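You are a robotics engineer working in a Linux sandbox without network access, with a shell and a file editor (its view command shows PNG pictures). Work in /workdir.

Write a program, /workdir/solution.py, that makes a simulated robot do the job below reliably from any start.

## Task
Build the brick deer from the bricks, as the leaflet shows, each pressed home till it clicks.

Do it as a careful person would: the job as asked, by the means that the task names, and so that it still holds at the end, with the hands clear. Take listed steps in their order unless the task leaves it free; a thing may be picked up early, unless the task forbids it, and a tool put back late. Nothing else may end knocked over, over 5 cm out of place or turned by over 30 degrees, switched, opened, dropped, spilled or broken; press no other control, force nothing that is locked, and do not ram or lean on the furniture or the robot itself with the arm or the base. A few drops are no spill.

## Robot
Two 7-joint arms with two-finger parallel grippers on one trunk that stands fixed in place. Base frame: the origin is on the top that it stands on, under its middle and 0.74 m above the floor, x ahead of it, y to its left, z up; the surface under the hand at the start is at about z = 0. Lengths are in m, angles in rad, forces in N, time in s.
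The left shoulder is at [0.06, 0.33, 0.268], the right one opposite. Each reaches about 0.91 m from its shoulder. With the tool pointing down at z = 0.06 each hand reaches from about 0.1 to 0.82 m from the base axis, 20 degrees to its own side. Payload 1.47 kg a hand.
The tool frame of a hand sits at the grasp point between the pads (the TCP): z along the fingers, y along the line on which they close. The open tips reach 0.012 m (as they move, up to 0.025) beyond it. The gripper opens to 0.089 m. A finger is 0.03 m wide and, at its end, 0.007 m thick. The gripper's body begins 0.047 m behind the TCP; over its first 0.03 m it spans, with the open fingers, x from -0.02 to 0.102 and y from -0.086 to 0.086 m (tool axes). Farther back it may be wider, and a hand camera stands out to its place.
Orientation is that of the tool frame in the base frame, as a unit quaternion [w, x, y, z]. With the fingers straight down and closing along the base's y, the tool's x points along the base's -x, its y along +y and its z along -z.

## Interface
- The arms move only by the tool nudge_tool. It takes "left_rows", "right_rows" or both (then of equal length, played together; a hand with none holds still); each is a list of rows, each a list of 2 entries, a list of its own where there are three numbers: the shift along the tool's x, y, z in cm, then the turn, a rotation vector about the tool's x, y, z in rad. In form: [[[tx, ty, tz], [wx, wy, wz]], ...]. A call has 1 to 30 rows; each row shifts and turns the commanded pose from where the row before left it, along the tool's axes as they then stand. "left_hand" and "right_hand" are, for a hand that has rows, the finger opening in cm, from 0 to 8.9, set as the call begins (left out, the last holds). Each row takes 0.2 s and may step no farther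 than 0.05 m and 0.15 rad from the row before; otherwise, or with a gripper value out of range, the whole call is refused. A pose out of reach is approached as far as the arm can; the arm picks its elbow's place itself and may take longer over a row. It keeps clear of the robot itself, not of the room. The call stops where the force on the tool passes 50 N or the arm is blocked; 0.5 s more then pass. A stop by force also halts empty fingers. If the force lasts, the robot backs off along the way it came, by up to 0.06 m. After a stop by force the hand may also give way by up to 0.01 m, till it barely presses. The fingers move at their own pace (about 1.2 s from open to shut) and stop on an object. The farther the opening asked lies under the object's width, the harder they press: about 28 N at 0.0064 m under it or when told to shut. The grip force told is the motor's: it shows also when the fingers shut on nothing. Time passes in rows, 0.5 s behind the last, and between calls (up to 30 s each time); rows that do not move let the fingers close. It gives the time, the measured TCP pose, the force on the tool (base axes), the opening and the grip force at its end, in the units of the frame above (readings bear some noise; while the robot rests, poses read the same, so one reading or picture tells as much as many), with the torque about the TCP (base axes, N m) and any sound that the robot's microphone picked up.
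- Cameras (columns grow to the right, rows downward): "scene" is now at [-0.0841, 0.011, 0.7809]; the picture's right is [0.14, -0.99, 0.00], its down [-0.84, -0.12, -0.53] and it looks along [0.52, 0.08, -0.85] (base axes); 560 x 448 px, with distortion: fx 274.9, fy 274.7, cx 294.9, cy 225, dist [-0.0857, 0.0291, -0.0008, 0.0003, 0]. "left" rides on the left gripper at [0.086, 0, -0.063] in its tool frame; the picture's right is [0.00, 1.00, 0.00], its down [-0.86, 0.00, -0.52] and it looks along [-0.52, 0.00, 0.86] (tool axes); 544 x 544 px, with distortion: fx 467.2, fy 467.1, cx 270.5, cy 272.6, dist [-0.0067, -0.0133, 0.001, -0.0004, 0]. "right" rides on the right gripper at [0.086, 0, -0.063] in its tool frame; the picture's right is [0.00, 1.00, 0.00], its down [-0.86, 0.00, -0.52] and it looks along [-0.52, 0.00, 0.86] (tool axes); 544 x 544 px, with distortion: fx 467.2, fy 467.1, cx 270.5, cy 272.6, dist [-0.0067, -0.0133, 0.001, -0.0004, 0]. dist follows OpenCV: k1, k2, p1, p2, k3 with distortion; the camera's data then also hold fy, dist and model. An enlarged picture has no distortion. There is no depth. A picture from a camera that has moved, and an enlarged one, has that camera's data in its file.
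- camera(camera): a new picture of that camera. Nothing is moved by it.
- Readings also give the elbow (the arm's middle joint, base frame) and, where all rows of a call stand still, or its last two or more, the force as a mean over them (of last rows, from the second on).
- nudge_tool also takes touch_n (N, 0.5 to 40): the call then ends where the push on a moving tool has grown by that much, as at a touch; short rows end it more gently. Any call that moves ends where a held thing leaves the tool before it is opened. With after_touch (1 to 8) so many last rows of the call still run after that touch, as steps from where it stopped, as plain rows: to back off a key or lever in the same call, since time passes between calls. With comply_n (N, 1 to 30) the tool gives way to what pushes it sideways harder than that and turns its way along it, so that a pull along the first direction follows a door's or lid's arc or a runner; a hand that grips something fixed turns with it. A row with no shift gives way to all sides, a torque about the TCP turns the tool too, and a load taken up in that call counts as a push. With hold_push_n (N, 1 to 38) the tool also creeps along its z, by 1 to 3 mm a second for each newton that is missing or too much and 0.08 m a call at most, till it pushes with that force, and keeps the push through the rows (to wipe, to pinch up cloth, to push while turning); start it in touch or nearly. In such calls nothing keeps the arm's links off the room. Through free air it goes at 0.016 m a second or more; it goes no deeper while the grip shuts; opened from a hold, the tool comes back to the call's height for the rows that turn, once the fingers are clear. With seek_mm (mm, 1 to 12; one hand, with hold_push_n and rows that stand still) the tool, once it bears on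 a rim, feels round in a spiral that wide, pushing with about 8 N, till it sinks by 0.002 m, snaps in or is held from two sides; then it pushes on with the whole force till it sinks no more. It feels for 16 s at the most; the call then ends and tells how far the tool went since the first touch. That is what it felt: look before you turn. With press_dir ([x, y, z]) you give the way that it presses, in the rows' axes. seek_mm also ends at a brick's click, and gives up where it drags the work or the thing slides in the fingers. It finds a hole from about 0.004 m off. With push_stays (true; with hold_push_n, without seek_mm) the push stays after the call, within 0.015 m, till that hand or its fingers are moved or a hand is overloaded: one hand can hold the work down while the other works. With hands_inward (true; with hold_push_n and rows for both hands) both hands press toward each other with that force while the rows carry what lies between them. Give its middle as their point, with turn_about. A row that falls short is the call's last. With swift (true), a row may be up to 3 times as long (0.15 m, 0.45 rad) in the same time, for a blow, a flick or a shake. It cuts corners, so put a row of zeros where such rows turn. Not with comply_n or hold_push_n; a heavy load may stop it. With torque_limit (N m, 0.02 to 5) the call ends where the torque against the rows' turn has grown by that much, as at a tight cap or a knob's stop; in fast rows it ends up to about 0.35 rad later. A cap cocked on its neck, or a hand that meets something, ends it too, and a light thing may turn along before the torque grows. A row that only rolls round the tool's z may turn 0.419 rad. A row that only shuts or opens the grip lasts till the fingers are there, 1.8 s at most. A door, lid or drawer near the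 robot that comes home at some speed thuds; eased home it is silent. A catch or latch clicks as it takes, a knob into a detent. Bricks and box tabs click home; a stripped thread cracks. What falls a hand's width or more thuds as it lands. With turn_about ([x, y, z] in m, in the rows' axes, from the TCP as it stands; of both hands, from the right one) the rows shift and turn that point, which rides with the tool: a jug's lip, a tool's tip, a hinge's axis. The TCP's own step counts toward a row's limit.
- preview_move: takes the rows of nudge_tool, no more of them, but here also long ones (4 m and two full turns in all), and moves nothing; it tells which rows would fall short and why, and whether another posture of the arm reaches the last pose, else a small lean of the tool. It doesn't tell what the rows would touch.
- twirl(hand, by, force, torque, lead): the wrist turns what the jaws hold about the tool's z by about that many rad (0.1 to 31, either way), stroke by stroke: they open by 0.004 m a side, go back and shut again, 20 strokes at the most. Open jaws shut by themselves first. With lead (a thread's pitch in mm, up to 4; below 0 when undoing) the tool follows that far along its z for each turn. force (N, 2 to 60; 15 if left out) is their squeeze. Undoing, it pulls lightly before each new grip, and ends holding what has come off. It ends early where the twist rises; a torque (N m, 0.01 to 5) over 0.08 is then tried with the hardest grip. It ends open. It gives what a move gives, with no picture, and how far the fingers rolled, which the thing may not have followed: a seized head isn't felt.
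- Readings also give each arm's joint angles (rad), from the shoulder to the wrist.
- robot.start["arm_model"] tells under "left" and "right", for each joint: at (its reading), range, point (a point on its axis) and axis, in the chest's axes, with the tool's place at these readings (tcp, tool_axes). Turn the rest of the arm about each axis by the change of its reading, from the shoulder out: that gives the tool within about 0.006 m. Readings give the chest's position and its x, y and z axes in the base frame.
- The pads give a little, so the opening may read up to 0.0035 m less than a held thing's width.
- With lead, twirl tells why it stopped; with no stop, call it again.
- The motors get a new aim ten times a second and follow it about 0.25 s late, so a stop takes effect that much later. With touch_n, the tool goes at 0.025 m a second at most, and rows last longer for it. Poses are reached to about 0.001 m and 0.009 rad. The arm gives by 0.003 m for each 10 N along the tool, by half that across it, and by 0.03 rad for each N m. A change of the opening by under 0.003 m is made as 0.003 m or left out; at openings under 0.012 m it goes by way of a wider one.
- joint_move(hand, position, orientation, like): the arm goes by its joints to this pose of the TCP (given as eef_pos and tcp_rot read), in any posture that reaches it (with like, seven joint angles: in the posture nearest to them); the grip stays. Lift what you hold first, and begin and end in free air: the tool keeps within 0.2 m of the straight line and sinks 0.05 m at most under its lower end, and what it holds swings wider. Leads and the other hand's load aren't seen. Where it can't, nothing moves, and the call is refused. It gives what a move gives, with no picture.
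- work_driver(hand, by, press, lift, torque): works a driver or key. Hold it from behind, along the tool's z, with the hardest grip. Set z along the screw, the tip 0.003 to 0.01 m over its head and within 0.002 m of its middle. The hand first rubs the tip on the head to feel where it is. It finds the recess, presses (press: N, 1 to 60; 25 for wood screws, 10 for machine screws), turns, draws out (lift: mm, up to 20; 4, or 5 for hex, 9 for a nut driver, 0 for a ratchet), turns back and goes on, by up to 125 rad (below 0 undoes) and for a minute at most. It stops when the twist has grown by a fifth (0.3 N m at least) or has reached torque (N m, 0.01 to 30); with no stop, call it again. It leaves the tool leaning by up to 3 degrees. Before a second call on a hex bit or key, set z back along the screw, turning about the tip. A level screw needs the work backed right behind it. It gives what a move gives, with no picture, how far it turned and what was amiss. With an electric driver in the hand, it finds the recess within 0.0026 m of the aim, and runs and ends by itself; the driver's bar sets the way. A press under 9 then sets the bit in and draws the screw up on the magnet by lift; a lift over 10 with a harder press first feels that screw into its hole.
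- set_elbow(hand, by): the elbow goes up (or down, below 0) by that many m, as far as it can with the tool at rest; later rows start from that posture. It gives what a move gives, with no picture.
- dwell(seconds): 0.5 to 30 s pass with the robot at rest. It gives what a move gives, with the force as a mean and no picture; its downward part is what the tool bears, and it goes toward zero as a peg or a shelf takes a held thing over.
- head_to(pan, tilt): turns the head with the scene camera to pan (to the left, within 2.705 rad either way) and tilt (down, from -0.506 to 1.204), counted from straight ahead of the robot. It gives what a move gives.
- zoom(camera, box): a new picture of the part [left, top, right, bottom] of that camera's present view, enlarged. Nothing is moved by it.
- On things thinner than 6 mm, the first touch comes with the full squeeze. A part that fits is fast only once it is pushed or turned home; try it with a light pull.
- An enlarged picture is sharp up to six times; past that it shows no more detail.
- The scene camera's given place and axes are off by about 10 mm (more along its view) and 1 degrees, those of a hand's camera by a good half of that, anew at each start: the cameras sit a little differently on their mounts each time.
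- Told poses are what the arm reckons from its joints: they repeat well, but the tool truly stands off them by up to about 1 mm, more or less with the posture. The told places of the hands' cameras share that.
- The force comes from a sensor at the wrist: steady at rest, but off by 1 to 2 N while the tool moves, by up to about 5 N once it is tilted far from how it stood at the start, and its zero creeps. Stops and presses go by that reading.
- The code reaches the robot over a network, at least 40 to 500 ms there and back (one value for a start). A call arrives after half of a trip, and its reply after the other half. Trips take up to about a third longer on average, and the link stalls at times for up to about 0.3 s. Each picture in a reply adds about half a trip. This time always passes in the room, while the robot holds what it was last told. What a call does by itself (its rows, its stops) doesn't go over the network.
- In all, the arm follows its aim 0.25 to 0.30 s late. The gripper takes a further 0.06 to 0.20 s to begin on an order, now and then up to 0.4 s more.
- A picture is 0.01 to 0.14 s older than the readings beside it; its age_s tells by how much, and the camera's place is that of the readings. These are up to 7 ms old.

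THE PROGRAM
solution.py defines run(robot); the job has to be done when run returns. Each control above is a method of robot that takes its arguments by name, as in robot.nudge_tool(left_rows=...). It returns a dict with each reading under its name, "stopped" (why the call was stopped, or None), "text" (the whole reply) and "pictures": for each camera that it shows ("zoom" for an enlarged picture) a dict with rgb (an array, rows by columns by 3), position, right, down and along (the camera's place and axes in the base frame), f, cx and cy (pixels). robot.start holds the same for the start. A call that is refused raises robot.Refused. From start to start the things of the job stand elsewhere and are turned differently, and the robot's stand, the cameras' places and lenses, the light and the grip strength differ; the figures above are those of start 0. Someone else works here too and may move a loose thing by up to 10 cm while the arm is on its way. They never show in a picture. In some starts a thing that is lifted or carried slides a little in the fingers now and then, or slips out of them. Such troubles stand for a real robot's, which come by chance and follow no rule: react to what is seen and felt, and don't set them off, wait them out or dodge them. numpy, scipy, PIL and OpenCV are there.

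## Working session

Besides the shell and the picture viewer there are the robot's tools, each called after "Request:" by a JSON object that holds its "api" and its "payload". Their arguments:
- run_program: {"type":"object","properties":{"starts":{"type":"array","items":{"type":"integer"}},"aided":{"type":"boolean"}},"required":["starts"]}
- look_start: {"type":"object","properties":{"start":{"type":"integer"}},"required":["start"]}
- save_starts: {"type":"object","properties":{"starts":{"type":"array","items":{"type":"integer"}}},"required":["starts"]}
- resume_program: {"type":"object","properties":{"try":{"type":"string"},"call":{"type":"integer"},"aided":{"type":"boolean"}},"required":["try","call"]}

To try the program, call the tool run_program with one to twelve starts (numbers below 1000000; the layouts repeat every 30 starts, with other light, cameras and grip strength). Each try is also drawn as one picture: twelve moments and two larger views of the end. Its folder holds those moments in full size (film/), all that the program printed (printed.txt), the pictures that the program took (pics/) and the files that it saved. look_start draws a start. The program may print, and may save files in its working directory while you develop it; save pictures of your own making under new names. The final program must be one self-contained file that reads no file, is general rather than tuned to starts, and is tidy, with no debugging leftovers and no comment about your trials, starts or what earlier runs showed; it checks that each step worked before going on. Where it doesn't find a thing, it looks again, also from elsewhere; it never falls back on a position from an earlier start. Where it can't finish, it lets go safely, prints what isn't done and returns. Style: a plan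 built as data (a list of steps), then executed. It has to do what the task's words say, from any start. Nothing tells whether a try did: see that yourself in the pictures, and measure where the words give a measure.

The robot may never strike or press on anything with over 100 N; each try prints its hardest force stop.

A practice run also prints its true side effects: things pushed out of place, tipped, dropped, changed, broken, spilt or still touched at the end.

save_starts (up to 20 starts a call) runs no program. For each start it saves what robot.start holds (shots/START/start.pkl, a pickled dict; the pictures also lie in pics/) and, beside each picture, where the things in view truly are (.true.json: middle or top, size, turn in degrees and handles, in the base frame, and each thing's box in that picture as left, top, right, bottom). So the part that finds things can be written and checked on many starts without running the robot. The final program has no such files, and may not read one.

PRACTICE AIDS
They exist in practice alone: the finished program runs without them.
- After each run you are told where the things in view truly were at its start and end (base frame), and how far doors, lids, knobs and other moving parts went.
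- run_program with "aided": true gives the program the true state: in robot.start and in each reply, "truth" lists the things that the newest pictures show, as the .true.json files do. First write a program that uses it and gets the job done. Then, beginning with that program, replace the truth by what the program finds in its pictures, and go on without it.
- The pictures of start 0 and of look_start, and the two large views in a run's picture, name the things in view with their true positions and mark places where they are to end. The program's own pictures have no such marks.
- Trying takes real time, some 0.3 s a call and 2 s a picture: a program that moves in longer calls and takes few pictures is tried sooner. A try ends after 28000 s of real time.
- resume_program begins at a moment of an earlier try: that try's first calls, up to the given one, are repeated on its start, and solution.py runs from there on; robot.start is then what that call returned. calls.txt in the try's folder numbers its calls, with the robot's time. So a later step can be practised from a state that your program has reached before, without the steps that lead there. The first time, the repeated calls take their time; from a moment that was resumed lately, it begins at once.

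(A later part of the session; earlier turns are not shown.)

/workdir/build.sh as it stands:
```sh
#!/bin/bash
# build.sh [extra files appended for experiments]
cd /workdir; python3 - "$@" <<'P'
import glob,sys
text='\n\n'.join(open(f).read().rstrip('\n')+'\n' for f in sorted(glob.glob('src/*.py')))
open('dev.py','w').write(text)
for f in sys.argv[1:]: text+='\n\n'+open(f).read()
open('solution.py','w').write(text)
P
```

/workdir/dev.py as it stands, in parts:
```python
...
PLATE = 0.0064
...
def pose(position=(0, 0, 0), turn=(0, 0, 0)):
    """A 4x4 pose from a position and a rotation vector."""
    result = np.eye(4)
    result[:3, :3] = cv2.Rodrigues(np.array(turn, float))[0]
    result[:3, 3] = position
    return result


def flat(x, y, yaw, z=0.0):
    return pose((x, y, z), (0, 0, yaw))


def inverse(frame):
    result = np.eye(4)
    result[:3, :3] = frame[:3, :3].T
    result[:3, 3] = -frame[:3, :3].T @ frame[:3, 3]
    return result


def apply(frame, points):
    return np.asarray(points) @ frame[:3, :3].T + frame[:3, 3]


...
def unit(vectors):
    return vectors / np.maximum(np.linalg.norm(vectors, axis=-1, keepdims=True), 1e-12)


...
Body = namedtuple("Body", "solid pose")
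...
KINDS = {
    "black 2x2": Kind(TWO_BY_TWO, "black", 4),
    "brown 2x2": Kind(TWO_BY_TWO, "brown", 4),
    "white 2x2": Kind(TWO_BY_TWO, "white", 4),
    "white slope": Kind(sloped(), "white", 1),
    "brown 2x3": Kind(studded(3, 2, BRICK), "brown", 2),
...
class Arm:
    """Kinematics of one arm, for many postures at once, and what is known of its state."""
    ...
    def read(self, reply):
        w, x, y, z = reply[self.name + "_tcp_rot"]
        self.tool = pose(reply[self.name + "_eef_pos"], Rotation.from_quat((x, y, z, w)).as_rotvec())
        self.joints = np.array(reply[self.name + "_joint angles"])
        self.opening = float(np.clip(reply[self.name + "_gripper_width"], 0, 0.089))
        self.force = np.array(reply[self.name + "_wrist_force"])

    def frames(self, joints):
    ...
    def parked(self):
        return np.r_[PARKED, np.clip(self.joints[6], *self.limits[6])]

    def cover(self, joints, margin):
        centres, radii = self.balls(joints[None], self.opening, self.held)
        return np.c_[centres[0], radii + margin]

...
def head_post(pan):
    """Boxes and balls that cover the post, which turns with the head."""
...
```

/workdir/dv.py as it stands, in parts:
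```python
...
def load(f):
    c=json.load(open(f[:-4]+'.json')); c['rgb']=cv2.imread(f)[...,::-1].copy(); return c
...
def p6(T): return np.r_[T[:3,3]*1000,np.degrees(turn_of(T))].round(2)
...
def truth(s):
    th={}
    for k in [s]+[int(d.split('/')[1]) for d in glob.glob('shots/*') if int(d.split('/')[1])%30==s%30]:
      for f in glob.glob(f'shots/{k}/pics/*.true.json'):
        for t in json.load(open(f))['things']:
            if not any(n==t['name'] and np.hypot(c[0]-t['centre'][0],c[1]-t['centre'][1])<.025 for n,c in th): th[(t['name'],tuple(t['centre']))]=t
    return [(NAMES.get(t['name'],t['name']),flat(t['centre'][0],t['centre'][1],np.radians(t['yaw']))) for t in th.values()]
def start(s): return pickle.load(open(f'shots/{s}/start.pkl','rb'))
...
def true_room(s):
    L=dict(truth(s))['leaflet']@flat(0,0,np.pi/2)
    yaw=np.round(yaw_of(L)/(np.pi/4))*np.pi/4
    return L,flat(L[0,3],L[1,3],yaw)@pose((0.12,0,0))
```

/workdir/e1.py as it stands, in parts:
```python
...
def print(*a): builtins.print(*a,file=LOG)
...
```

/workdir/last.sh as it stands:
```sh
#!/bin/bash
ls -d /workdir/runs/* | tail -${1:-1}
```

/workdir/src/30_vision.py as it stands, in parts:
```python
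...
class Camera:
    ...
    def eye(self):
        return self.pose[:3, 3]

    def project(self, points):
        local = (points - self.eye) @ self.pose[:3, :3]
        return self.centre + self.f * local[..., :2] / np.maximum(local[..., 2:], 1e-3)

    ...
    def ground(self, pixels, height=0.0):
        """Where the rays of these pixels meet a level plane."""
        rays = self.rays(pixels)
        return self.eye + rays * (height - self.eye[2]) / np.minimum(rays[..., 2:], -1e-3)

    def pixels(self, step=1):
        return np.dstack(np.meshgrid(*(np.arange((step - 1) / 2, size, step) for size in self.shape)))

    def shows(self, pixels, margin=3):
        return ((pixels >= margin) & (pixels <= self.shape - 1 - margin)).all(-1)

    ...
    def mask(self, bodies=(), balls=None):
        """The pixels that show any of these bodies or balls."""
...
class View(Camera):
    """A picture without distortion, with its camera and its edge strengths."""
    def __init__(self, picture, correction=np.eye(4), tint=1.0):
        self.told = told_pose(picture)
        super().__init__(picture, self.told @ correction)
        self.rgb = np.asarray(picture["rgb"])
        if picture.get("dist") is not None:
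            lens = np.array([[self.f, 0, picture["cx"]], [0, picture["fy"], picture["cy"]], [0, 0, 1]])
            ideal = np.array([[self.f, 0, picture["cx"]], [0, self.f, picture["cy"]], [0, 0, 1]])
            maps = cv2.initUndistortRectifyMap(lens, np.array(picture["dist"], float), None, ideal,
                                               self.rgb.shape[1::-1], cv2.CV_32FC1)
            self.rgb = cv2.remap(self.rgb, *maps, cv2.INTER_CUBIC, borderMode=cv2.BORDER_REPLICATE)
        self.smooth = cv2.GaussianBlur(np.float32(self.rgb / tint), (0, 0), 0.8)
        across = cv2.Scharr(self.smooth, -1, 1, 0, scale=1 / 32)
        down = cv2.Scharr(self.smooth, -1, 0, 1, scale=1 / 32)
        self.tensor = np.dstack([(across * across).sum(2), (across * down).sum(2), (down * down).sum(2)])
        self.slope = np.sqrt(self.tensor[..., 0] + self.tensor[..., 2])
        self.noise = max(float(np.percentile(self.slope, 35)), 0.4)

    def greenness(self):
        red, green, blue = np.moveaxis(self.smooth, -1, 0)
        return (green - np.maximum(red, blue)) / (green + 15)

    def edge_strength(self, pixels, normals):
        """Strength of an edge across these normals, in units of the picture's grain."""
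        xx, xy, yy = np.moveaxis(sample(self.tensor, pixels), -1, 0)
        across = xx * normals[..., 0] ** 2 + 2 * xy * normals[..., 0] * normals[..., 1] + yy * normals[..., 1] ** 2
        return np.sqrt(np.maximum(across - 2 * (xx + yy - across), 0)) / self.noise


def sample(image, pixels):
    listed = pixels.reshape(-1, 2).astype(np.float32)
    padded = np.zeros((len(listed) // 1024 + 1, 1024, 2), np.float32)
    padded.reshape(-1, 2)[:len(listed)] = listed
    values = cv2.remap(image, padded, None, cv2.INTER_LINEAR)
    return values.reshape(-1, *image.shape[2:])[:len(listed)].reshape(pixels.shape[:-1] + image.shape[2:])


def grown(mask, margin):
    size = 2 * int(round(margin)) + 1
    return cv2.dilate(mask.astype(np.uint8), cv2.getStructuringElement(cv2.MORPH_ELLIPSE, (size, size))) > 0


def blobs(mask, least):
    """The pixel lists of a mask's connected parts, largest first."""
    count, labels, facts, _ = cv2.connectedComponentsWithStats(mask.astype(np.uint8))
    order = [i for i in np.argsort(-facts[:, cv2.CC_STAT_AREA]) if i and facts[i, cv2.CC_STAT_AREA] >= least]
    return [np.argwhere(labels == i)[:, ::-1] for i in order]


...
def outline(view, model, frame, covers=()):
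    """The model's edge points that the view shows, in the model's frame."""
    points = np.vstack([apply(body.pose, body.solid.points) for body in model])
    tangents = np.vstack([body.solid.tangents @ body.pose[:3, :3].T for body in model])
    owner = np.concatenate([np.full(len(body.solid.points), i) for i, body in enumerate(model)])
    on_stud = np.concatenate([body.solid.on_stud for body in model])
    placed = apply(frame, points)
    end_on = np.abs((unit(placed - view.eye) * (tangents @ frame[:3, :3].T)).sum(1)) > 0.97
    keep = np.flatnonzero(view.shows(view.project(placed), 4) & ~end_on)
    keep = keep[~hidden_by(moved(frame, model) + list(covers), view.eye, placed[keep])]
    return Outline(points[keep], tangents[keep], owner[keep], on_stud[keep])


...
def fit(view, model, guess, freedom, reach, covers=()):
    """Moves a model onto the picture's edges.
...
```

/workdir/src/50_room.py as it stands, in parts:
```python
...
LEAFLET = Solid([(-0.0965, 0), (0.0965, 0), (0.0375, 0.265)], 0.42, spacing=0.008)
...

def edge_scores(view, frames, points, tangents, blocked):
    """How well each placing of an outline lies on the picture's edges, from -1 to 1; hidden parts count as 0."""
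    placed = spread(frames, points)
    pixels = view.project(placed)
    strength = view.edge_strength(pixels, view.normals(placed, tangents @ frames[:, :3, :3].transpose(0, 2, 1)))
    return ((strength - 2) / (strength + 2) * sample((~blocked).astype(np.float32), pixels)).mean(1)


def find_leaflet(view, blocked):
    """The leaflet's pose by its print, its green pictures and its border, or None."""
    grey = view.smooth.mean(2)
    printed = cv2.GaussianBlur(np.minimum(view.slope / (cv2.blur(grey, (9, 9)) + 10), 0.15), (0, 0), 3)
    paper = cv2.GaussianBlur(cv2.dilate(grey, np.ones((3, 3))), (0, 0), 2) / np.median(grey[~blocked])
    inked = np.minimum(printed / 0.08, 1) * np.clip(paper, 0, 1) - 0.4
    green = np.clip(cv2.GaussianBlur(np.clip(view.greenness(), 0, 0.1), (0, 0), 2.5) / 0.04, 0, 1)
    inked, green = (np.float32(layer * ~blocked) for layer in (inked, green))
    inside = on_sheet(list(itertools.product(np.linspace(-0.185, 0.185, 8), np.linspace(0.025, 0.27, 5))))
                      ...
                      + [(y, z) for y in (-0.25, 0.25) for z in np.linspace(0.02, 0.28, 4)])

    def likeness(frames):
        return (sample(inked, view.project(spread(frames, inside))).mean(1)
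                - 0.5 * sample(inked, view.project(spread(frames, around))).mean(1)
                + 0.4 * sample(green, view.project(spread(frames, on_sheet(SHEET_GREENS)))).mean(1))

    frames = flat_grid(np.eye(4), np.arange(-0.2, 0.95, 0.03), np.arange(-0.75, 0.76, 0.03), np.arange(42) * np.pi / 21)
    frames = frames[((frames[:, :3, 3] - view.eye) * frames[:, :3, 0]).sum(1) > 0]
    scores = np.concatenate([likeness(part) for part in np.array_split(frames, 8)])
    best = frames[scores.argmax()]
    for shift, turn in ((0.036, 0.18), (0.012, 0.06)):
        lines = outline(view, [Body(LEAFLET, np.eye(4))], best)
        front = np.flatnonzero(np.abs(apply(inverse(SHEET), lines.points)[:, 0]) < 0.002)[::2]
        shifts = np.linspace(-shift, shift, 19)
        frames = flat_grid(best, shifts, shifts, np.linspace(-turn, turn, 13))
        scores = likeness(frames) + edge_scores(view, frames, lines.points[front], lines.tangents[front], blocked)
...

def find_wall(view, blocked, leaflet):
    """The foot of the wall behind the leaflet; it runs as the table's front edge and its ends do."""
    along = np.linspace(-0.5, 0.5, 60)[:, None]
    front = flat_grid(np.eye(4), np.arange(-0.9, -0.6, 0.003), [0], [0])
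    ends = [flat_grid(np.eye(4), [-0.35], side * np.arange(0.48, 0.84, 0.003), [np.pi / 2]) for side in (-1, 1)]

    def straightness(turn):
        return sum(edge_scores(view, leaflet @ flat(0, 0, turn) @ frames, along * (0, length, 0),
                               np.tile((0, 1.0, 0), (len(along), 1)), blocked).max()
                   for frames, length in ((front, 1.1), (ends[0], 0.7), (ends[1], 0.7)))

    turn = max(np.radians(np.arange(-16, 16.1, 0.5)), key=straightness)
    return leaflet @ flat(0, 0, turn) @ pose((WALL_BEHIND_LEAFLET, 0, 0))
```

View /tmp/a.png

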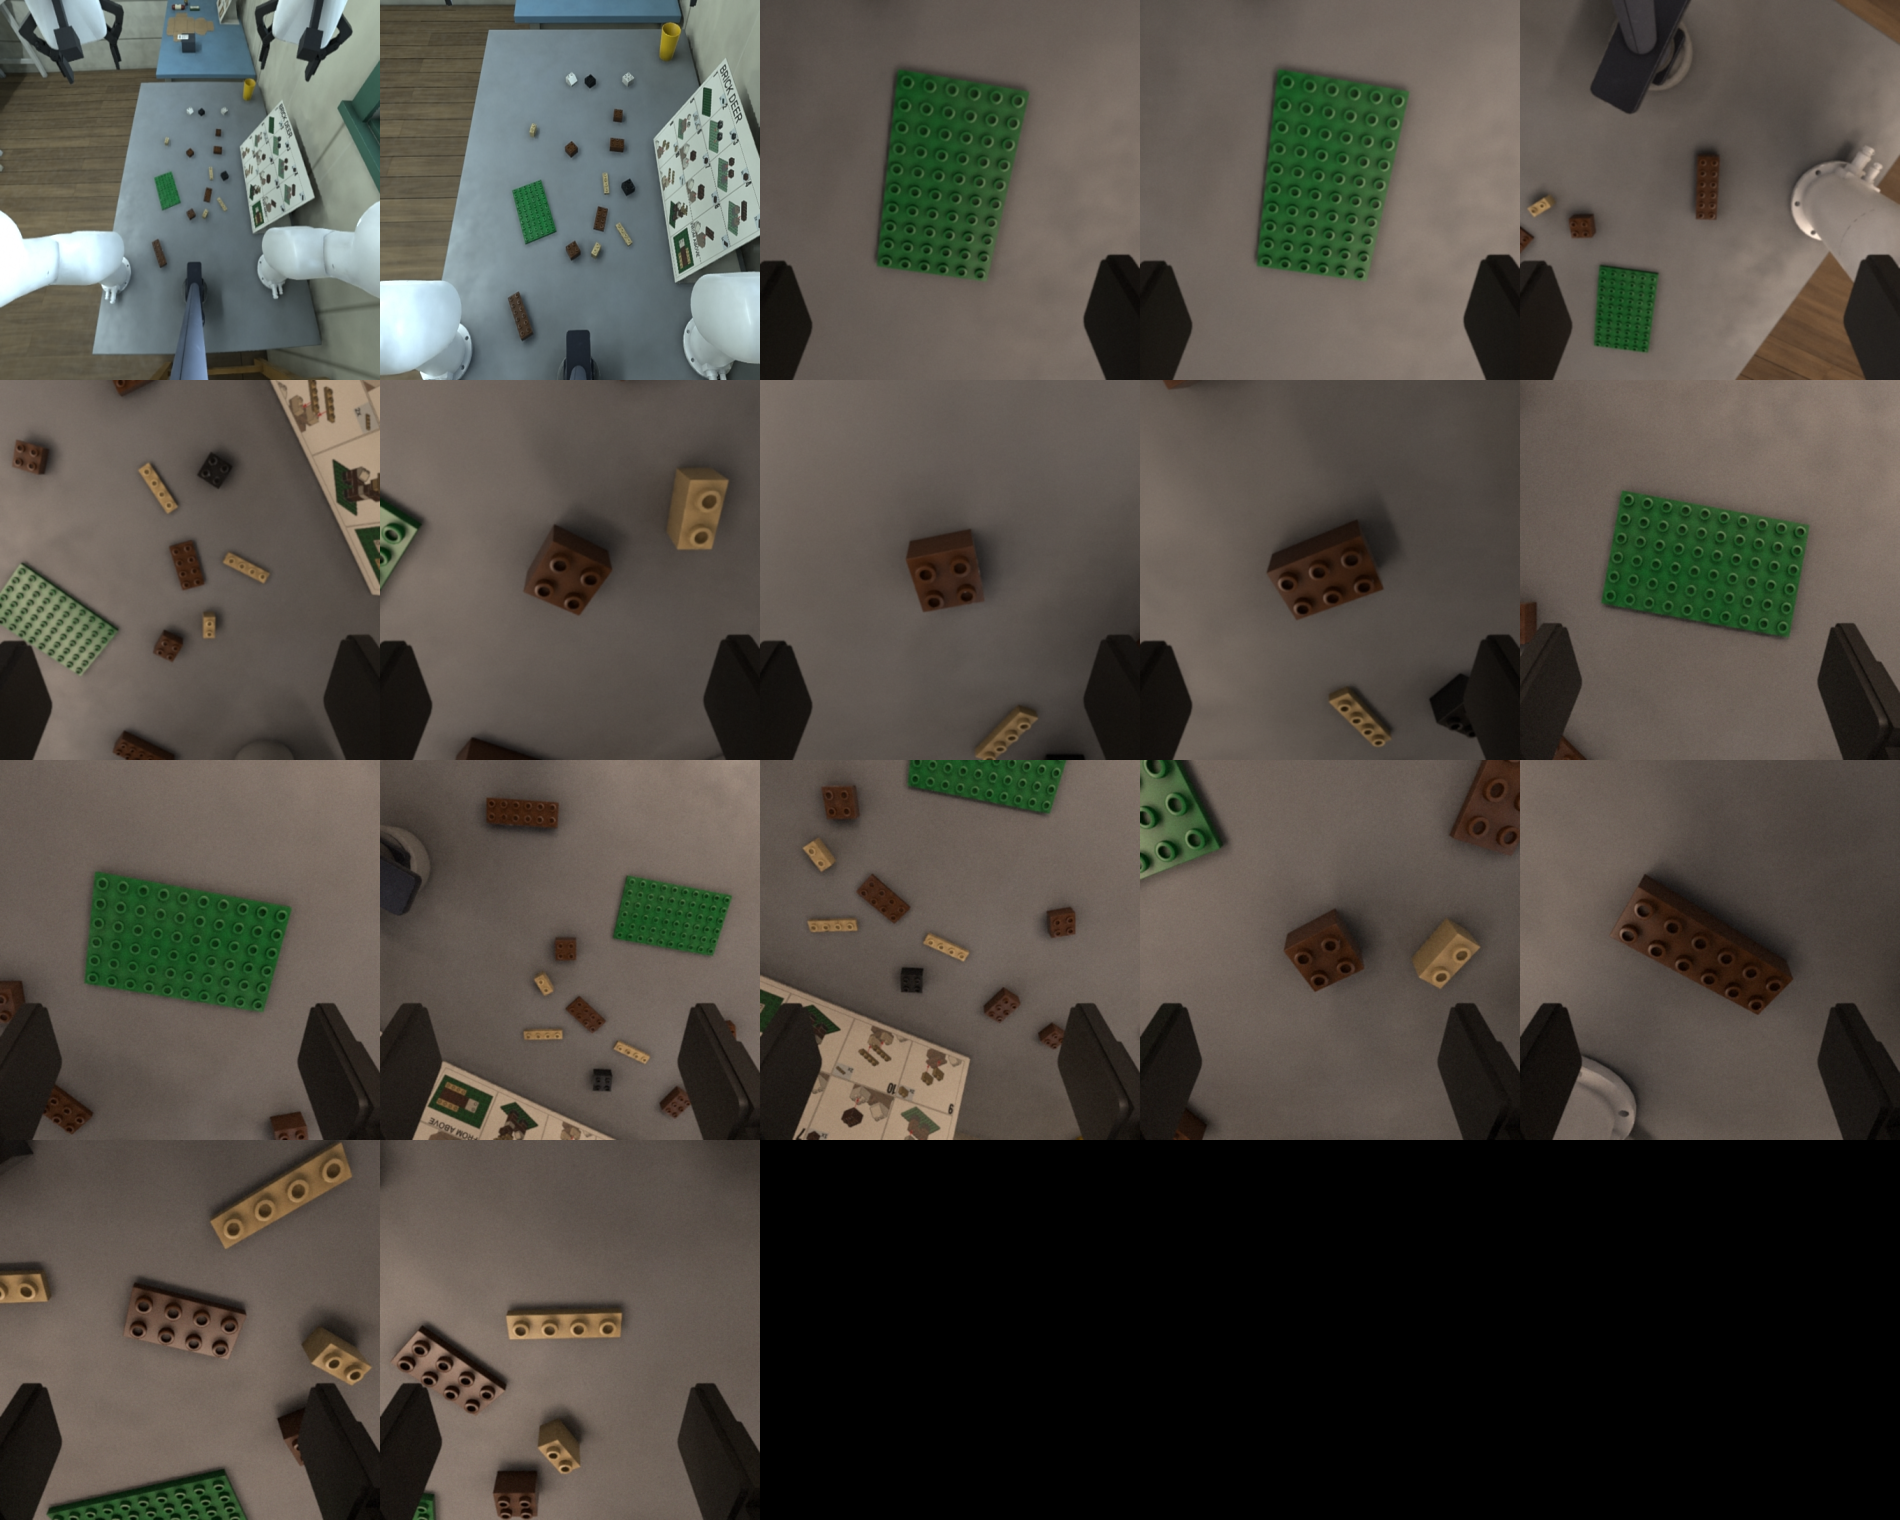

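Request:
{"api": "run_program", "payload": {"starts": [1,8,22,25,29,11,39,51]}}

```text
start 1: the program ran to its end; ended at 82 s after 46 calls; force stops 0; side effects: none; picture: runs/017_start1/film.png
truly, at the start (base frame, m): green base plate middle [0.673, 0.157, 0.005], turned -64.0 degrees; black two-by-two brick middle [0.33, 0.251, 0.012], turned 72.0 degrees; black two-by-two brick middle [0.797, 0.154, 0.012], turned 112.0 degrees; brown two-by-two brick middle [0.514, -0.085, 0.012], turned 27.0 degrees; brown two-by-two brick middle [0.843, -0.051, 0.012], turned 58.0 degrees; brown two-by-six brick middle [0.358, -0.061, 0.012], turned -166.0 degrees; white two-by-two sloped brick middle [0.454, -0.045, 0.012], turned -179.0 degrees; white two-by-two brick middle [0.586, -0.07, 0.012], turned 119.0 degrees; brown two-by-two brick middle [0.75, 0.014, 0.012], turned 67.0 degrees; brown two-by-three brick middle [0.653, -0.184, 0.012], turned 148.0 degrees; brown two-by-four building plate middle [0.221, -0.019, 0.005], turned -43.0 degrees; beige one-by-two brick middle [0.642, -0.067, 0.012], turned -94.0 degrees; beige one-by-two brick middle [0.612, 0.03, 0.012], turned 15.0 degrees; beige one-by-four building plate middle [0.379, 0.032, 0.005], turned -68.0 degrees; beige one-by-four building plate middle [0.715, -0.075, 0.005], turned 66.0 degrees; leaflet middle [0.63, -0.348, 0.133], turned 176.0 degrees
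truly, at the end (base frame, m): green base plate middle [0.673, 0.157, 0.005], turned -64.0 degrees; black two-by-two brick middle [0.33, 0.251, 0.012], turned 72.0 degrees; black two-by-two brick middle [0.797, 0.154, 0.012], turned 112.0 degrees; brown two-by-two brick middle [0.514, -0.085, 0.012], turned 27.0 degrees; brown two-by-two brick middle [0.843, -0.051, 0.012], turned 58.0 degrees; brown two-by-six brick middle [0.358, -0.061, 0.012], turned -166.0 degrees; white two-by-two sloped brick middle [0.454, -0.045, 0.012], turned -179.0 degrees; white two-by-two brick middle [0.586, -0.07, 0.012], turned 119.0 degrees; brown two-by-two brick middle [0.75, 0.014, 0.012], turned 67.0 degrees; brown two-by-three brick middle [0.653, -0.184, 0.012], turned 148.0 degrees; brown two-by-four building plate middle [0.221, -0.019, 0.005], turned -43.0 degrees; beige one-by-two brick middle [0.642, -0.067, 0.012], turned -94.0 degrees; beige one-by-two brick middle [0.612, 0.03, 0.012], turned 15.0 degrees; beige one-by-four building plate middle [0.379, 0.032, 0.005], turned -68.0 degrees; beige one-by-four building plate middle [0.715, -0.075, 0.005], turned 66.0 degrees

start 8: the program ran to its end; ended at 46 s after 39 calls; force stops 0; side effects: none; picture: runs/017_start8/film.png
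truly, at the start (base frame, m): green base plate middle [0.283, 0.035, 0.005], turned -88.0 degrees; black two-by-two brick middle [0.162, 0.038, 0.012], turned -156.0 degrees; brown two-by-two brick middle [0.271, -0.157, 0.012], turned -74.0 degrees; brown two-by-two brick middle [0.184, 0.297, 0.012], turned 139.0 degrees; brown two-by-six brick middle [0.443, 0.057, 0.012], turned -83.0 degrees; white two-by-two sloped brick middle [0.544, 0.311, 0.012], turned -127.0 degrees; white two-by-two brick middle [0.381, 0.125, 0.012], turned -127.0 degrees; brown two-by-two brick middle [0.244, 0.321, 0.012], turned 37.0 degrees; brown two-by-three brick middle [0.387, 0.35, 0.012], turned -43.0 degrees; brown two-by-four building plate middle [0.359, -0.283, 0.005], turned 90.0 degrees; beige one-by-two brick middle [0.439, 0.147, 0.012], turned -141.0 degrees; beige one-by-two brick middle [0.124, -0.17, 0.012], turned 72.0 degrees; beige one-by-four building plate middle [0.182, -0.177, 0.005], turned -77.0 degrees; beige one-by-four building plate middle [0.172, 0.097, 0.005], turned 28.0 degrees; leaflet middle [0.626, 0.049, 0.133], turned -79.0 degrees; plastic cup middle [0.67, 0.53, 0.048], turned -90.0 degrees
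truly, at the end (base frame, m): green base plate middle [0.283, 0.035, 0.005], turned -88.0 degrees; black two-by-two brick middle [0.162, 0.038, 0.012], turned -156.0 degrees; brown two-by-two brick middle [0.271, -0.157, 0.012], turned -74.0 degrees; brown two-by-two brick middle [0.184, 0.297, 0.012], turned 139.0 degrees; brown two-by-six brick middle [0.443, 0.057, 0.012], turned -83.0 degrees; white two-by-two sloped brick middle [0.544, 0.311, 0.012], turned -127.0 degrees; white two-by-two brick middle [0.381, 0.125, 0.012], turned -127.0 degrees; brown two-by-two brick middle [0.244, 0.321, 0.012], turned 37.0 degrees; brown two-by-three brick middle [0.387, 0.35, 0.012], turned -43.0 degrees; brown two-by-four building plate middle [0.359, -0.283, 0.005], turned 90.0 degrees; beige one-by-two brick middle [0.439, 0.147, 0.012], turned -141.0 degrees; beige one-by-two brick middle [0.124, -0.17, 0.012], turned 72.0 degrees; beige one-by-four building plate middle [0.182, -0.177, 0.005], turned -77.0 degrees; beige one-by-four building plate middle [0.172, 0.097, 0.005], turned 28.0 degrees

start 22: the program ran to its end; ended at 60 s after 42 calls; force stops 0; side effects: none; picture: runs/017_start22/film.png
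truly, at the start (base frame, m): green base plate middle [0.355, 0.142, 0.005], turned 141.0 degrees; black two-by-two brick middle [0.365, 0.303, 0.012], turned -22.0 degrees; black two-by-two brick middle [0.483, 0.63, 0.012], turned 156.0 degrees; brown two-by-two brick middle [0.193, -0.138, 0.012], turned 61.0 degrees; brown two-by-two brick middle [0.381, 0.441, 0.012], turned 2.0 degrees; brown two-by-six brick middle [0.048, 0.122, 0.012], turned -41.0 degrees; white two-by-two sloped brick middle [0.677, 0.266, 0.012], turned 21.0 degrees; white two-by-two brick middle [0.65, 0.338, 0.012], turned 69.0 degrees; brown two-by-two brick middle [0.505, 0.205, 0.012], turned -141.0 degrees; brown two-by-three brick middle [0.481, 0.487, 0.012], turned 6.0 degrees; brown two-by-four building plate middle [0.193, 0.2, 0.005], turned 116.0 degrees; beige one-by-two brick middle [0.585, 0.518, 0.012], turned -41.0 degrees; beige one-by-two brick middle [0.25, 0.359, 0.012], turned 15.0 degrees; beige one-by-four building plate middle [0.195, 0.004, 0.005], turned -82.0 degrees; beige one-by-four building plate middle [0.442, 0.384, 0.005], turned 80.0 degrees; leaflet middle [0.517, -0.033, 0.133], turned -136.0 degrees
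truly, at the end (base frame, m): green base plate middle [0.355, 0.142, 0.005], turned 141.0 degrees; black two-by-two brick middle [0.365, 0.303, 0.012], turned -22.0 degrees; black two-by-two brick middle [0.483, 0.63, 0.012], turned 156.0 degrees; brown two-by-two brick middle [0.193, -0.138, 0.012], turned 61.0 degrees; brown two-by-two brick middle [0.381, 0.441, 0.012], turned 2.0 degrees; brown two-by-six brick middle [0.048, 0.122, 0.012], turned -41.0 degrees; white two-by-two sloped brick middle [0.677, 0.266, 0.012], turned 21.0 degrees; white two-by-two brick middle [0.65, 0.338, 0.012], turned 69.0 degrees; brown two-by-two brick middle [0.505, 0.205, 0.012], turned -141.0 degrees; brown two-by-three brick middle [0.481, 0.487, 0.012], turned 6.0 degrees; brown two-by-four building plate middle [0.193, 0.2, 0.005], turned 116.0 degrees; beige one-by-two brick middle [0.585, 0.518, 0.012], turned -41.0 degrees; beige one-by-two brick middle [0.25, 0.359, 0.012], turned 15.0 degrees; beige one-by-four building plate middle [0.195, 0.004, 0.005], turned -82.0 degrees; beige one-by-four building plate middle [0.442, 0.384, 0.005], turned 80.0 degrees

start 25: the program ran to its end; ended at 57 s after 44 calls; force stops 0; side effects: none; picture: runs/017_start25/film.png
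truly, at the start (base frame, m): green base plate middle [0.245, -0.048, 0.005], turned -87.0 degrees; black two-by-two brick middle [0.314, -0.203, 0.012], turned -99.0 degrees; black two-by-two brick middle [0.455, 0.302, 0.012], turned -166.0 degrees; brown two-by-two brick middle [0.415, -0.155, 0.012], turned -82.0 degrees; brown two-by-two brick middle [0.286, 0.314, 0.012], turned -147.0 degrees; brown two-by-six brick middle [0.379, -0.371, 0.012], turned 116.0 degrees; white two-by-two sloped brick middle [0.35, 0.042, 0.012], turned -95.0 degrees; white two-by-two brick middle [0.249, 0.257, 0.012], turned 164.0 degrees; brown two-by-two brick middle [0.304, 0.101, 0.012], turned 85.0 degrees; brown two-by-three brick middle [0.455, 0.077, 0.012], turned -47.0 degrees; brown two-by-four building plate middle [0.34, -0.066, 0.005], turned -65.0 degrees; beige one-by-two brick middle [0.409, -0.008, 0.012], turned 107.0 degrees; beige one-by-two brick middle [0.233, 0.066, 0.012], turned -157.0 degrees; beige one-by-four building plate middle [0.134, -0.078, 0.005], turned 43.0 degrees; beige one-by-four building plate middle [0.475, 0.391, 0.005], turned 10.0 degrees; leaflet middle [0.663, 0.024, 0.133], turned -90.0 degrees
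truly, at the end (base frame, m): green base plate middle [0.245, -0.048, 0.005], turned -87.0 degrees; black two-by-two brick middle [0.314, -0.203, 0.012], turned -99.0 degrees; black two-by-two brick middle [0.455, 0.302, 0.012], turned -166.0 degrees; brown two-by-two brick middle [0.415, -0.155, 0.012], turned -82.0 degrees; brown two-by-two brick middle [0.286, 0.314, 0.012], turned -147.0 degrees; brown two-by-six brick middle [0.379, -0.371, 0.012], turned 116.0 degrees; white two-by-two sloped brick middle [0.35, 0.042, 0.012], turned -95.0 degrees; white two-by-two brick middle [0.249, 0.257, 0.012], turned 164.0 degrees; brown two-by-two brick middle [0.304, 0.101, 0.012], turned 85.0 degrees; brown two-by-three brick middle [0.455, 0.077, 0.012], turned -47.0 degrees; brown two-by-four building plate middle [0.34, -0.066, 0.005], turned -65.0 degrees; beige one-by-two brick middle [0.409, -0.008, 0.012], turned 107.0 degrees; beige one-by-two brick middle [0.233, 0.066, 0.012], turned -157.0 degrees; beige one-by-four building plate middle [0.134, -0.078, 0.005], turned 43.0 degrees; beige one-by-four building plate middle [0.475, 0.391, 0.005], turned 10.0 degrees

start 29: the program ran to its end; ended at 56 s after 44 calls; force stops 0; side effects: none; picture: runs/017_start29/film.png
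truly, at the start (base frame, m): green base plate middle [0.535, -0.137, 0.005], turned 86.0 degrees; black two-by-two brick middle [0.204, -0.055, 0.012], turned 20.0 degrees; black two-by-two brick middle [0.534, 0.025, 0.012], turned -13.0 degrees; brown two-by-two brick middle [0.355, -0.137, 0.012], turned -9.0 degrees; brown two-by-two brick middle [0.652, 0.193, 0.012], turned 72.0 degrees; brown two-by-six brick middle [0.392, 0.017, 0.012], turned -10.0 degrees; white two-by-two sloped brick middle [0.675, 0.04, 0.012], turned 74.0 degrees; white two-by-two brick middle [0.731, -0.075, 0.012], turned 117.0 degrees; brown two-by-two brick middle [0.823, 0.092, 0.012], turned 56.0 degrees; brown two-by-three brick middle [0.535, 0.122, 0.012], turned 98.0 degrees; brown two-by-four building plate middle [0.423, -0.14, 0.005], turned 129.0 degrees; beige one-by-two brick middle [0.685, -0.189, 0.012], turned -103.0 degrees; beige one-by-two brick middle [0.655, -0.044, 0.012], turned 94.0 degrees; beige one-by-four building plate middle [0.659, -0.132, 0.005], turned -18.0 degrees; beige one-by-four building plate middle [0.866, -0.093, 0.005], turned 119.0 degrees; leaflet middle [0.585, -0.359, 0.133], turned 179.0 degrees
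truly, at the end (base frame, m): green base plate middle [0.535, -0.137, 0.005], turned 86.0 degrees; black two-by-two brick middle [0.204, -0.055, 0.012], turned 20.0 degrees; black two-by-two brick middle [0.534, 0.025, 0.012], turned -13.0 degrees; brown two-by-two brick middle [0.355, -0.137, 0.012], turned -9.0 degrees; brown two-by-two brick middle [0.652, 0.193, 0.012], turned 72.0 degrees; brown two-by-six brick middle [0.392, 0.017, 0.012], turned -10.0 degrees; white two-by-two sloped brick middle [0.675, 0.04, 0.012], turned 74.0 degrees; white two-by-two brick middle [0.731, -0.075, 0.012], turned 117.0 degrees; brown two-by-two brick middle [0.823, 0.092, 0.012], turned 56.0 degrees; brown two-by-three brick middle [0.535, 0.122, 0.012], turned 98.0 degrees; brown two-by-four building plate middle [0.423, -0.14, 0.005], turned 129.0 degrees; beige one-by-two brick middle [0.685, -0.189, 0.012], turned -103.0 degrees; beige one-by-two brick middle [0.655, -0.044, 0.012], turned 94.0 degrees; beige one-by-four building plate middle [0.659, -0.132, 0.005], turned -18.0 degrees; beige one-by-four building plate middle [0.866, -0.093, 0.005], turned 119.0 degrees

start 11: the program ran to its end; ended at 56 s after 44 calls; force stops 0; side effects: none; picture: runs/017_start11/film.png
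truly, at the start (base frame, m): green base plate middle [0.371, -0.14, 0.005], turned 16.0 degrees; black two-by-two brick middle [0.464, 0.037, 0.012], turned -75.0 degrees; black two-by-two brick middle [0.765, -0.002, 0.012], turned 41.0 degrees; brown two-by-two brick middle [0.215, -0.078, 0.012], turned 143.0 degrees; brown two-by-two brick middle [0.586, 0.139, 0.012], turned 39.0 degrees; brown two-by-six brick middle [0.63, -0.033, 0.012], turned -96.0 degrees; white two-by-two sloped brick middle [0.754, -0.19, 0.012], turned -152.0 degrees; white two-by-two brick middle [0.579, 0.207, 0.012], turned -121.0 degrees; brown two-by-two brick middle [0.789, 0.099, 0.012], turned -157.0 degrees; brown two-by-three brick middle [0.782, -0.077, 0.012], turned -6.0 degrees; brown two-by-four building plate middle [0.366, 0.074, 0.005], turned -70.0 degrees; beige one-by-two brick middle [0.64, 0.243, 0.012], turned -96.0 degrees; beige one-by-two brick middle [0.201, 0.108, 0.012], turned 31.0 degrees; beige one-by-four building plate middle [0.394, -0.022, 0.005], turned 69.0 degrees; beige one-by-four building plate middle [0.525, 0.196, 0.005], turned 98.0 degrees; leaflet middle [0.484, -0.35, 0.133], turned 180.0 degrees
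truly, at the end (base frame, m): green base plate middle [0.371, -0.14, 0.005], turned 16.0 degrees; black two-by-two brick middle [0.464, 0.037, 0.012], turned -75.0 degrees; black two-by-two brick middle [0.765, -0.002, 0.012], turned 41.0 degrees; brown two-by-two brick middle [0.215, -0.078, 0.012], turned 143.0 degrees; brown two-by-two brick middle [0.586, 0.139, 0.012], turned 39.0 degrees; brown two-by-six brick middle [0.63, -0.033, 0.012], turned -96.0 degrees; white two-by-two sloped brick middle [0.754, -0.19, 0.012], turned -152.0 degrees; white two-by-two brick middle [0.579, 0.207, 0.012], turned -121.0 degrees; brown two-by-two brick middle [0.789, 0.099, 0.012], turned -157.0 degrees; brown two-by-three brick middle [0.782, -0.077, 0.012], turned -6.0 degrees; brown two-by-four building plate middle [0.366, 0.074, 0.005], turned -70.0 degrees; beige one-by-two brick middle [0.64, 0.243, 0.012], turned -96.0 degrees; beige one-by-two brick middle [0.201, 0.108, 0.012], turned 31.0 degrees; beige one-by-four building plate middle [0.394, -0.022, 0.005], turned 69.0 degrees; beige one-by-four building plate middle [0.525, 0.196, 0.005], turned 98.0 degrees

start 39: the program ran to its end; ended at 74 s after 45 calls; force stops 0; side effects: none; picture: runs/017_start39/film.png
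truly, at the start (base frame, m): green base plate middle [0.288, -0.253, 0.005], turned 172.0 degrees; black two-by-two brick middle [0.417, -0.101, 0.012], turned 166.0 degrees; black two-by-two brick middle [0.165, -0.115, 0.012], turned -48.0 degrees; brown two-by-two brick middle [0.449, -0.373, 0.012], turned 56.0 degrees; brown two-by-two brick middle [0.169, 0.154, 0.012], turned -65.0 degrees; brown two-by-six brick middle [0.387, -0.484, 0.012], turned -84.0 degrees; white two-by-two sloped brick middle [0.061, 0.17, 0.012], turned 110.0 degrees; white two-by-two brick middle [0.185, 0.094, 0.012], turned -45.0 degrees; brown two-by-two brick middle [0.16, -0.014, 0.012], turned -36.0 degrees; brown two-by-three brick middle [0.11, 0.086, 0.012], turned -135.0 degrees; brown two-by-four building plate middle [0.051, -0.197, 0.005], turned -43.0 degrees; beige one-by-two brick middle [0.02, 0.119, 0.012], turned -139.0 degrees; beige one-by-two brick middle [0.461, -0.257, 0.012], turned -164.0 degrees; beige one-by-four building plate middle [0.464, -0.32, 0.005], turned 138.0 degrees; beige one-by-four building plate middle [-0.088, -0.148, 0.005], turned 116.0 degrees; leaflet middle [0.586, -0.04, 0.133], turned -42.0 degrees
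truly, at the end (base frame, m): green base plate middle [0.288, -0.253, 0.005], turned 172.0 degrees; black two-by-two brick middle [0.417, -0.101, 0.012], turned 166.0 degrees; black two-by-two brick middle [0.165, -0.115, 0.012], turned -48.0 degrees; brown two-by-two brick middle [0.449, -0.373, 0.012], turned 56.0 degrees; brown two-by-two brick middle [0.169, 0.154, 0.012], turned -65.0 degrees; brown two-by-six brick middle [0.387, -0.484, 0.012], turned -84.0 degrees; white two-by-two sloped brick middle [0.061, 0.17, 0.012], turned 110.0 degrees; white two-by-two brick middle [0.185, 0.094, 0.012], turned -45.0 degrees; brown two-by-two brick middle [0.16, -0.014, 0.012], turned -36.0 degrees; brown two-by-three brick middle [0.11, 0.086, 0.012], turned -135.0 degrees; brown two-by-four building plate middle [0.051, -0.197, 0.005], turned -43.0 degrees; beige one-by-two brick middle [0.02, 0.119, 0.012], turned -139.0 degrees; beige one-by-two brick middle [0.461, -0.257, 0.012], turned -164.0 degrees; beige one-by-four building plate middle [0.464, -0.32, 0.005], turned 138.0 degrees; beige one-by-four building plate middle [-0.088, -0.148, 0.005], turned 116.0 degrees

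start 51: the program ran to its end; ended at 52 s after 40 calls; force stops 0; side effects: none; picture: runs/017_start51/film.png
truly, at the start (base frame, m): green base plate middle [0.367, -0.019, 0.005], turned 80.0 degrees; black two-by-two brick middle [0.21, 0.071, 0.012], turned 7.0 degrees; black two-by-two brick middle [0.213, 0.14, 0.012], turned 162.0 degrees; brown two-by-two brick middle [0.182, -0.023, 0.012], turned -167.0 degrees; brown two-by-two brick middle [0.094, -0.026, 0.012], turned -74.0 degrees; brown two-by-six brick middle [0.076, -0.12, 0.012], turned 91.0 degrees; white two-by-two sloped brick middle [0.137, 0.116, 0.012], turned -95.0 degrees; white two-by-two brick middle [0.218, 0.394, 0.012], turned -91.0 degrees; brown two-by-two brick middle [0.077, 0.21, 0.012], turned -43.0 degrees; brown two-by-three brick middle [0.217, 0.237, 0.012], turned -153.0 degrees; brown two-by-four building plate middle [0.168, -0.098, 0.005], turned -143.0 degrees; beige one-by-two brick middle [0.322, 0.356, 0.012], turned 124.0 degrees; beige one-by-two brick middle [0.103, -0.2, 0.012], turned 29.0 degrees; beige one-by-four building plate middle [0.422, -0.157, 0.005], turned -130.0 degrees; beige one-by-four building plate middle [0.361, 0.156, 0.005], turned 165.0 degrees; leaflet middle [0.585, 0.0, 0.133], turned -90.0 degrees
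truly, at the end (base frame, m): green base plate middle [0.367, -0.019, 0.005], turned 80.0 degrees; black two-by-two brick middle [0.21, 0.071, 0.012], turned 7.0 degrees; black two-by-two brick middle [0.213, 0.14, 0.012], turned 162.0 degrees; brown two-by-two brick middle [0.182, -0.023, 0.012], turned -167.0 degrees; brown two-by-two brick middle [0.094, -0.026, 0.012], turned -74.0 degrees; brown two-by-six brick middle [0.076, -0.12, 0.012], turned 91.0 degrees; white two-by-two sloped brick middle [0.137, 0.116, 0.012], turned -95.0 degrees; white two-by-two brick middle [0.218, 0.394, 0.012], turned -91.0 degrees; brown two-by-two brick middle [0.077, 0.21, 0.012], turned -43.0 degrees; brown two-by-three brick middle [0.217, 0.237, 0.012], turned -153.0 degrees; brown two-by-four building plate middle [0.168, -0.098, 0.005], turned -143.0 degrees; beige one-by-two brick middle [0.322, 0.356, 0.012], turned 124.0 degrees; beige one-by-two brick middle [0.103, -0.2, 0.012], turned 29.0 degrees; beige one-by-four building plate middle [0.422, -0.157, 0.005], turned -130.0 degrees; beige one-by-four building plate middle [0.361, 0.156, 0.005], turned 165.0 degrees
```

```bash
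cd /workdir && cat $(./last.sh 8 | sed 's/$/\/log.txt/') | grep -v '^\[' | awk '{print $5}' | sort -n | tail -5 | tr '\n' ' '; grep -h -i 'setback\|no route' runs/017*/log.txt; python3 - <<'E'
p='src/30_vision.py'; s=open(p).read()
s=s.replace('''        self.noise = max(float(np.percentile(self.slope, 35)), 0.4)
''','''        self.noise = max(float(np.percentile(self.slope, 35)), 0.4)
        self.blocked = np.zeros(self.slope.shape, bool)

    def clear(self, pixels, margin=3):
        """Which of these pixels are in the picture and not blocked."""
        columns, rows = np.moveaxis(np.clip(np.round(pixels), 0, self.shape - 1).astype(int), -1, 0)
        return self.shows(pixels, margin) & ~self.blocked[rows, columns]
''')
s=s.replace("keep = np.flatnonzero(view.shows(view.project(placed), 4) & ~end_on)","keep = np.flatnonzero(view.clear(view.project(placed), 4) & ~end_on)")
open(p,'w').write(s)

p='src/50_room.py'; s=open(p).read()
s=s.replace("def edge_scores(view, frames, points, tangents, blocked):","def edge_scores(view, frames, points, tangents):")
s=s.replace("sample((~blocked).astype(np.float32), pixels)","view.clear(pixels)")
s=s.replace("def find_leaflet(view, blocked):","def find_leaflet(view):").replace("def find_wall(view, blocked, leaflet):","def find_wall(view, leaflet):")
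s=s.replace("~blocked","~view.blocked").replace(", blocked)",")")
s=s.replace("frames = frames[((frames[:, :3, 3] - view.eye) * frames[:, :3, 0]).sum(1) > 0]","frames = frames[(unit(frames[:, :3, 3]) * frames[:, :3, 0]).sum(1) > 0.3]")
s+='''

def table_tint(view, bare):
    """The camera's colour cast, taken from the grey table."""
    colour = np.median(view.rgb[bare], axis=0) + 1
    return colour / colour.mean()


def find_cups(view, allowed):
    """The places of yellow things that are bigger than a brick."""
    red, green, blue = np.moveaxis(view.smooth, -1, 0)
    yellow = allowed & (green > 2.2 * blue + 10) & (red > green) & (red < 1.6 * green)
    places = [view.ground(blob.mean(0), 0.055) for blob in blobs(yellow, 40)]
    return [flat(x, y, 0) for x, y, _ in places]


def find_base(view, allowed):
    """A rough pose of the green base plate and whether the view shows all of it, or None."""
    green = cv2.morphologyEx(np.uint8(allowed & (view.greenness() > 0.07)), cv2.MORPH_OPEN, np.ones((3, 3)))
    parts = [view.ground(blob, PLATE)[:, :2] for blob in blobs(green, 30)]
    if not parts:
        return None
    points = np.vstack([part for part in parts if np.linalg.norm(part.mean(0) - parts[0].mean(0)) < 0.13])
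    (x, y), sides, angle = cv2.minAreaRect(np.float32(1000 * points))
    if max(sides) < 50:
        return None
    whole = 148 < max(sides) < 180 and 86 < min(sides) < 115
    return flat(x / 1000, y / 1000, np.radians(angle + 90 * (sides[1] > sides[0]))), whole
'''
open(p,'w').write(s)
E
cat > src/55_bricks.py <<'E'
# ---------------------------------------------------------------- finding loose bricks

SHAPES = {kind.solid: kind.symmetry for kind in KINDS.values()}
ON_TABLE = (0.004, 0.004, 0.0004, 0.002, 0.002, 0.12)


def main_directions(view, pixels):
    """The likeliest directions on the table, up to a quarter turn, of the edges at these pixels."""
    xx, xy, yy = view.tensor[pixels[:, 1], pixels[:, 0]].T
    angle = np.arctan2(2 * xy, xx - yy) / 2
    along = view.ground(pixels + np.c_[-np.sin(angle), np.cos(angle)], 0.015) - view.ground(pixels, 0.015)
    yaws = np.arctan2(along[:, 1], along[:, 0])
    weights = np.minimum(np.sqrt(xx + yy), 12 * view.noise) ** 2
    trials = np.radians(np.arange(90))
    votes = np.exp(6 * (np.cos(4 * (yaws - trials[:, None])) - 1)) @ weights
    peaks = np.flatnonzero((votes >= np.roll(votes, 1)) & (votes > np.roll(votes, -1)) & (votes > 0.55 * votes.max()))
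    return trials[peaks[np.argsort(-votes[peaks])][:2]]


def slide_into(view, solid, frame, blob):
    """Slides a solid's outline about inside a blob's bounds: the best merit and the pose that has it."""
    scale = view.scale(frame[:3, 3])
    corners = view.project(apply(frame, solid.hull))
    low = blob.min(0) - corners.min(0) - 0.005 * scale
    high = blob.max(0) - corners.max(0) + 0.005 * scale
    if (high < low).any():
        return -np.inf, frame
    step = max(1.5, 0.0012 * scale)
    shifts = np.dstack(np.meshgrid(*map(np.arange, low, high + step, (step, step)))).reshape(-1, 2)
    lines = outline(view, [Body(solid, np.eye(4))], frame)
    placed = apply(frame, lines.points[::2])
    normals = view.normals(placed, lines.tangents[::2] @ frame[:3, :3].T)
    strength = view.edge_strength(view.project(placed) + shifts[:, None], normals) ** 2
    merits = (strength / (strength + 20) - 0.25).sum(1)
    middle = apply(frame, solid.middle)
    return merits.max(), pose(view.ground(view.project(middle) + shifts[merits.argmax()], middle[2]) - middle) @ frame


def merit(found):
    return (found.agrees - 0.3).sum()


def explain(view, blob, covers):
    """The solid and the fit that explain most of a blob's edges, or None."""
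    x, y, _ = view.ground(blob.mean(0), 0.012)
    yaws = main_directions(view, blob)
    guesses = [(*slide_into(view, solid, flat(x, y, yaw + quarter * np.pi / 2), blob), solid)
               for solid, symmetry in SHAPES.items() for yaw in yaws for quarter in range(4 // symmetry)]
    guesses = sorted((guess for guess in guesses if guess[0] > 0), key=lambda guess: -guess[0])
    fits = [(solid, fit(view, [Body(solid, np.eye(4))], frame, ON_TABLE, 0.002, covers))
            for value, frame, solid in guesses[:4] if value > 0.4 * guesses[0][0]]
    return max(fits, key=lambda pair: merit(pair[1]), default=None)


def colour_facts(view, body):
    scale = view.scale(body.pose[:3, 3])
    inside = view.mask([body])
    ring = grown(inside, 0.016 * scale) & ~grown(inside, 0.008 * scale) & ~view.blocked
    core = ~grown(~inside, max(1, 0.0008 * scale)) & ~view.blocked
    colours = view.smooth[core] / np.median(view.smooth[ring], axis=0)
    return colours


def find_bricks(view, allowed, covers):
    """The loose bricks that the view shows wholly, as (solid, fit), and the blobs that are left unexplained."""
    scale = view.scale(view.ground(view.centre))
    edges = allowed & (view.slope > 3.5 * view.noise + 0.008 * view.smooth.mean(2))
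    busy = ~grown(~grown(edges, 0.003 * scale), 0.003 * scale)
    least = (0.009 * scale) ** 2
    waiting, found, left = blobs(busy, least), [], []
    while waiting:
        blob = waiting.pop()
        best = explain(view, blob, covers) if np.ptp(view.ground(blob), axis=0).max() < 0.22 else None
        if best is None or best[1].support < 0.35:
            left.append(blob)
            continue
        body = Body(best[0], best[1].pose)
        halo = grown(view.mask([body]), 0.003 * view.scale(body.pose[:3, 3]) + 1)
        if view.clear(np.argwhere(halo)[:, ::-1]).mean() < 0.98:
            left.append(blob)
            continue
        found.append(best)
        rest = np.zeros_like(busy)
        rest[blob[:, 1], blob[:, 0]] = True
        if (rest & halo).sum() >= least:
            waiting += blobs(rest & ~halo, least)
    return found, left
E
./build.sh; cat >> dv.py <<'E'
def rundata(d):
    s=int(d.split('start')[1]); st=start(s); fs=sorted(glob.glob(d+'/pics/*.png'))[3:]
    return s,st,fs
E
cat > t4.py <<'E'
from dv import *
for d in sorted(glob.glob('runs/01[67]_*')):
    s,st,fs=rundata(d); pic=load(fs[0]); v=View(pic)
    g=v.ground(v.pixels()); bare=(np.abs(g[...,0]-.3)<.15)&(np.abs(g[...,1])<.2)
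    v=View(pic,tint=table_tint(v,bare))
    balls=[head_post(st['head pan, tilt'][0])[1]]
    for n in ('left','right'):
        a=Arm(n,st); balls.append(a.cover(a.parked(),.015))
    v.blocked=v.mask(balls=np.vstack(balls))
    L,sc=find_leaflet(v); W=find_wall(v,L); TL,TW=true_room(s)
    loc=apply(inverse(W),g); allowed=(loc[...,0]<0.15)&(loc[...,0]>-.85)&(np.abs(loc[...,1])<.85)&~v.blocked&~grown(v.mask([Body(LEAFLET,L)]),6)
    cups=find_cups(v,allowed); b=find_base(v,allowed&(loc[...,0]<-.05)); tr=dict(truth(s))
    print(s,p6(inverse(TL)@L)[[0,1,5]],round(sc,2),'wall',p6(inverse(TW)@W)[[0,5]],'cup',[c[:2,3] for c in cups],tr.get('plastic cup',np.eye(4))[:2,3],'base',p6(inverse(tr['base'])@b[0])[[0,1,5]],b[1])
E
python3 t4.py
```

```text
0.201 0.215 0.229 0.243 0.262 58 [-21.17  19.11   0.28] 1.49 wall [-31.17   0.28] cup [array([ 0.9975, -0.3428])] [0. 0.] base [-27.91  -8.92 179.76] True
1 [  5.66 -24.57  -0.29] 1.52 wall [-6.06  0.21] cup [array([ 1.0356, -0.3622])] [0. 0.] base [  -6.91  -34.16 -179.36] True
11 [-10.09   2.15   0.28] 1.4 wall [-20.11   1.28] cup [array([ 0.9693, -0.3399])] [0. 0.] base [ 2.57 11.1   1.3 ] True
22 [-12.25  -4.88   0.85] 1.37 wall [-22.34   0.35] cup [array([0.9328, 0.3057])] [0. 0.] base [23.18  4.91 -0.1 ] True
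25 [30.96  7.33  0.57] 1.41 wall [20.96  0.07] cup [array([0.6948, 0.4981])] [0. 0.] base [ -3.37  11.17 178.97] True
29 [16.91 21.17  1.85] 1.17 wall [7.27 0.35] cup [array([ 1.1113, -0.3738])] [0. 0.] base [ -1.15 -14.41   0.46] True
39 [-14.81 -19.99  -1.71] 1.22 wall [-23.75  -0.71] cup [array([0.246 , 0.4763])] [0. 0.] base [-3.22 30.84 -0.23] True
51 [-13.    20.67   0.57] 1.68 wall [-23.04   1.57] cup [array([0.5927, 0.4979])] [0. 0.] base [12.96 20.71  1.18] True
8 [ 22.68 -11.17   2.73] 1.17 wall [14.39  0.23] cup [array([0.6781, 0.5267])] [0.67 0.53] base [  15.87   -0.57 -179.12] True
```

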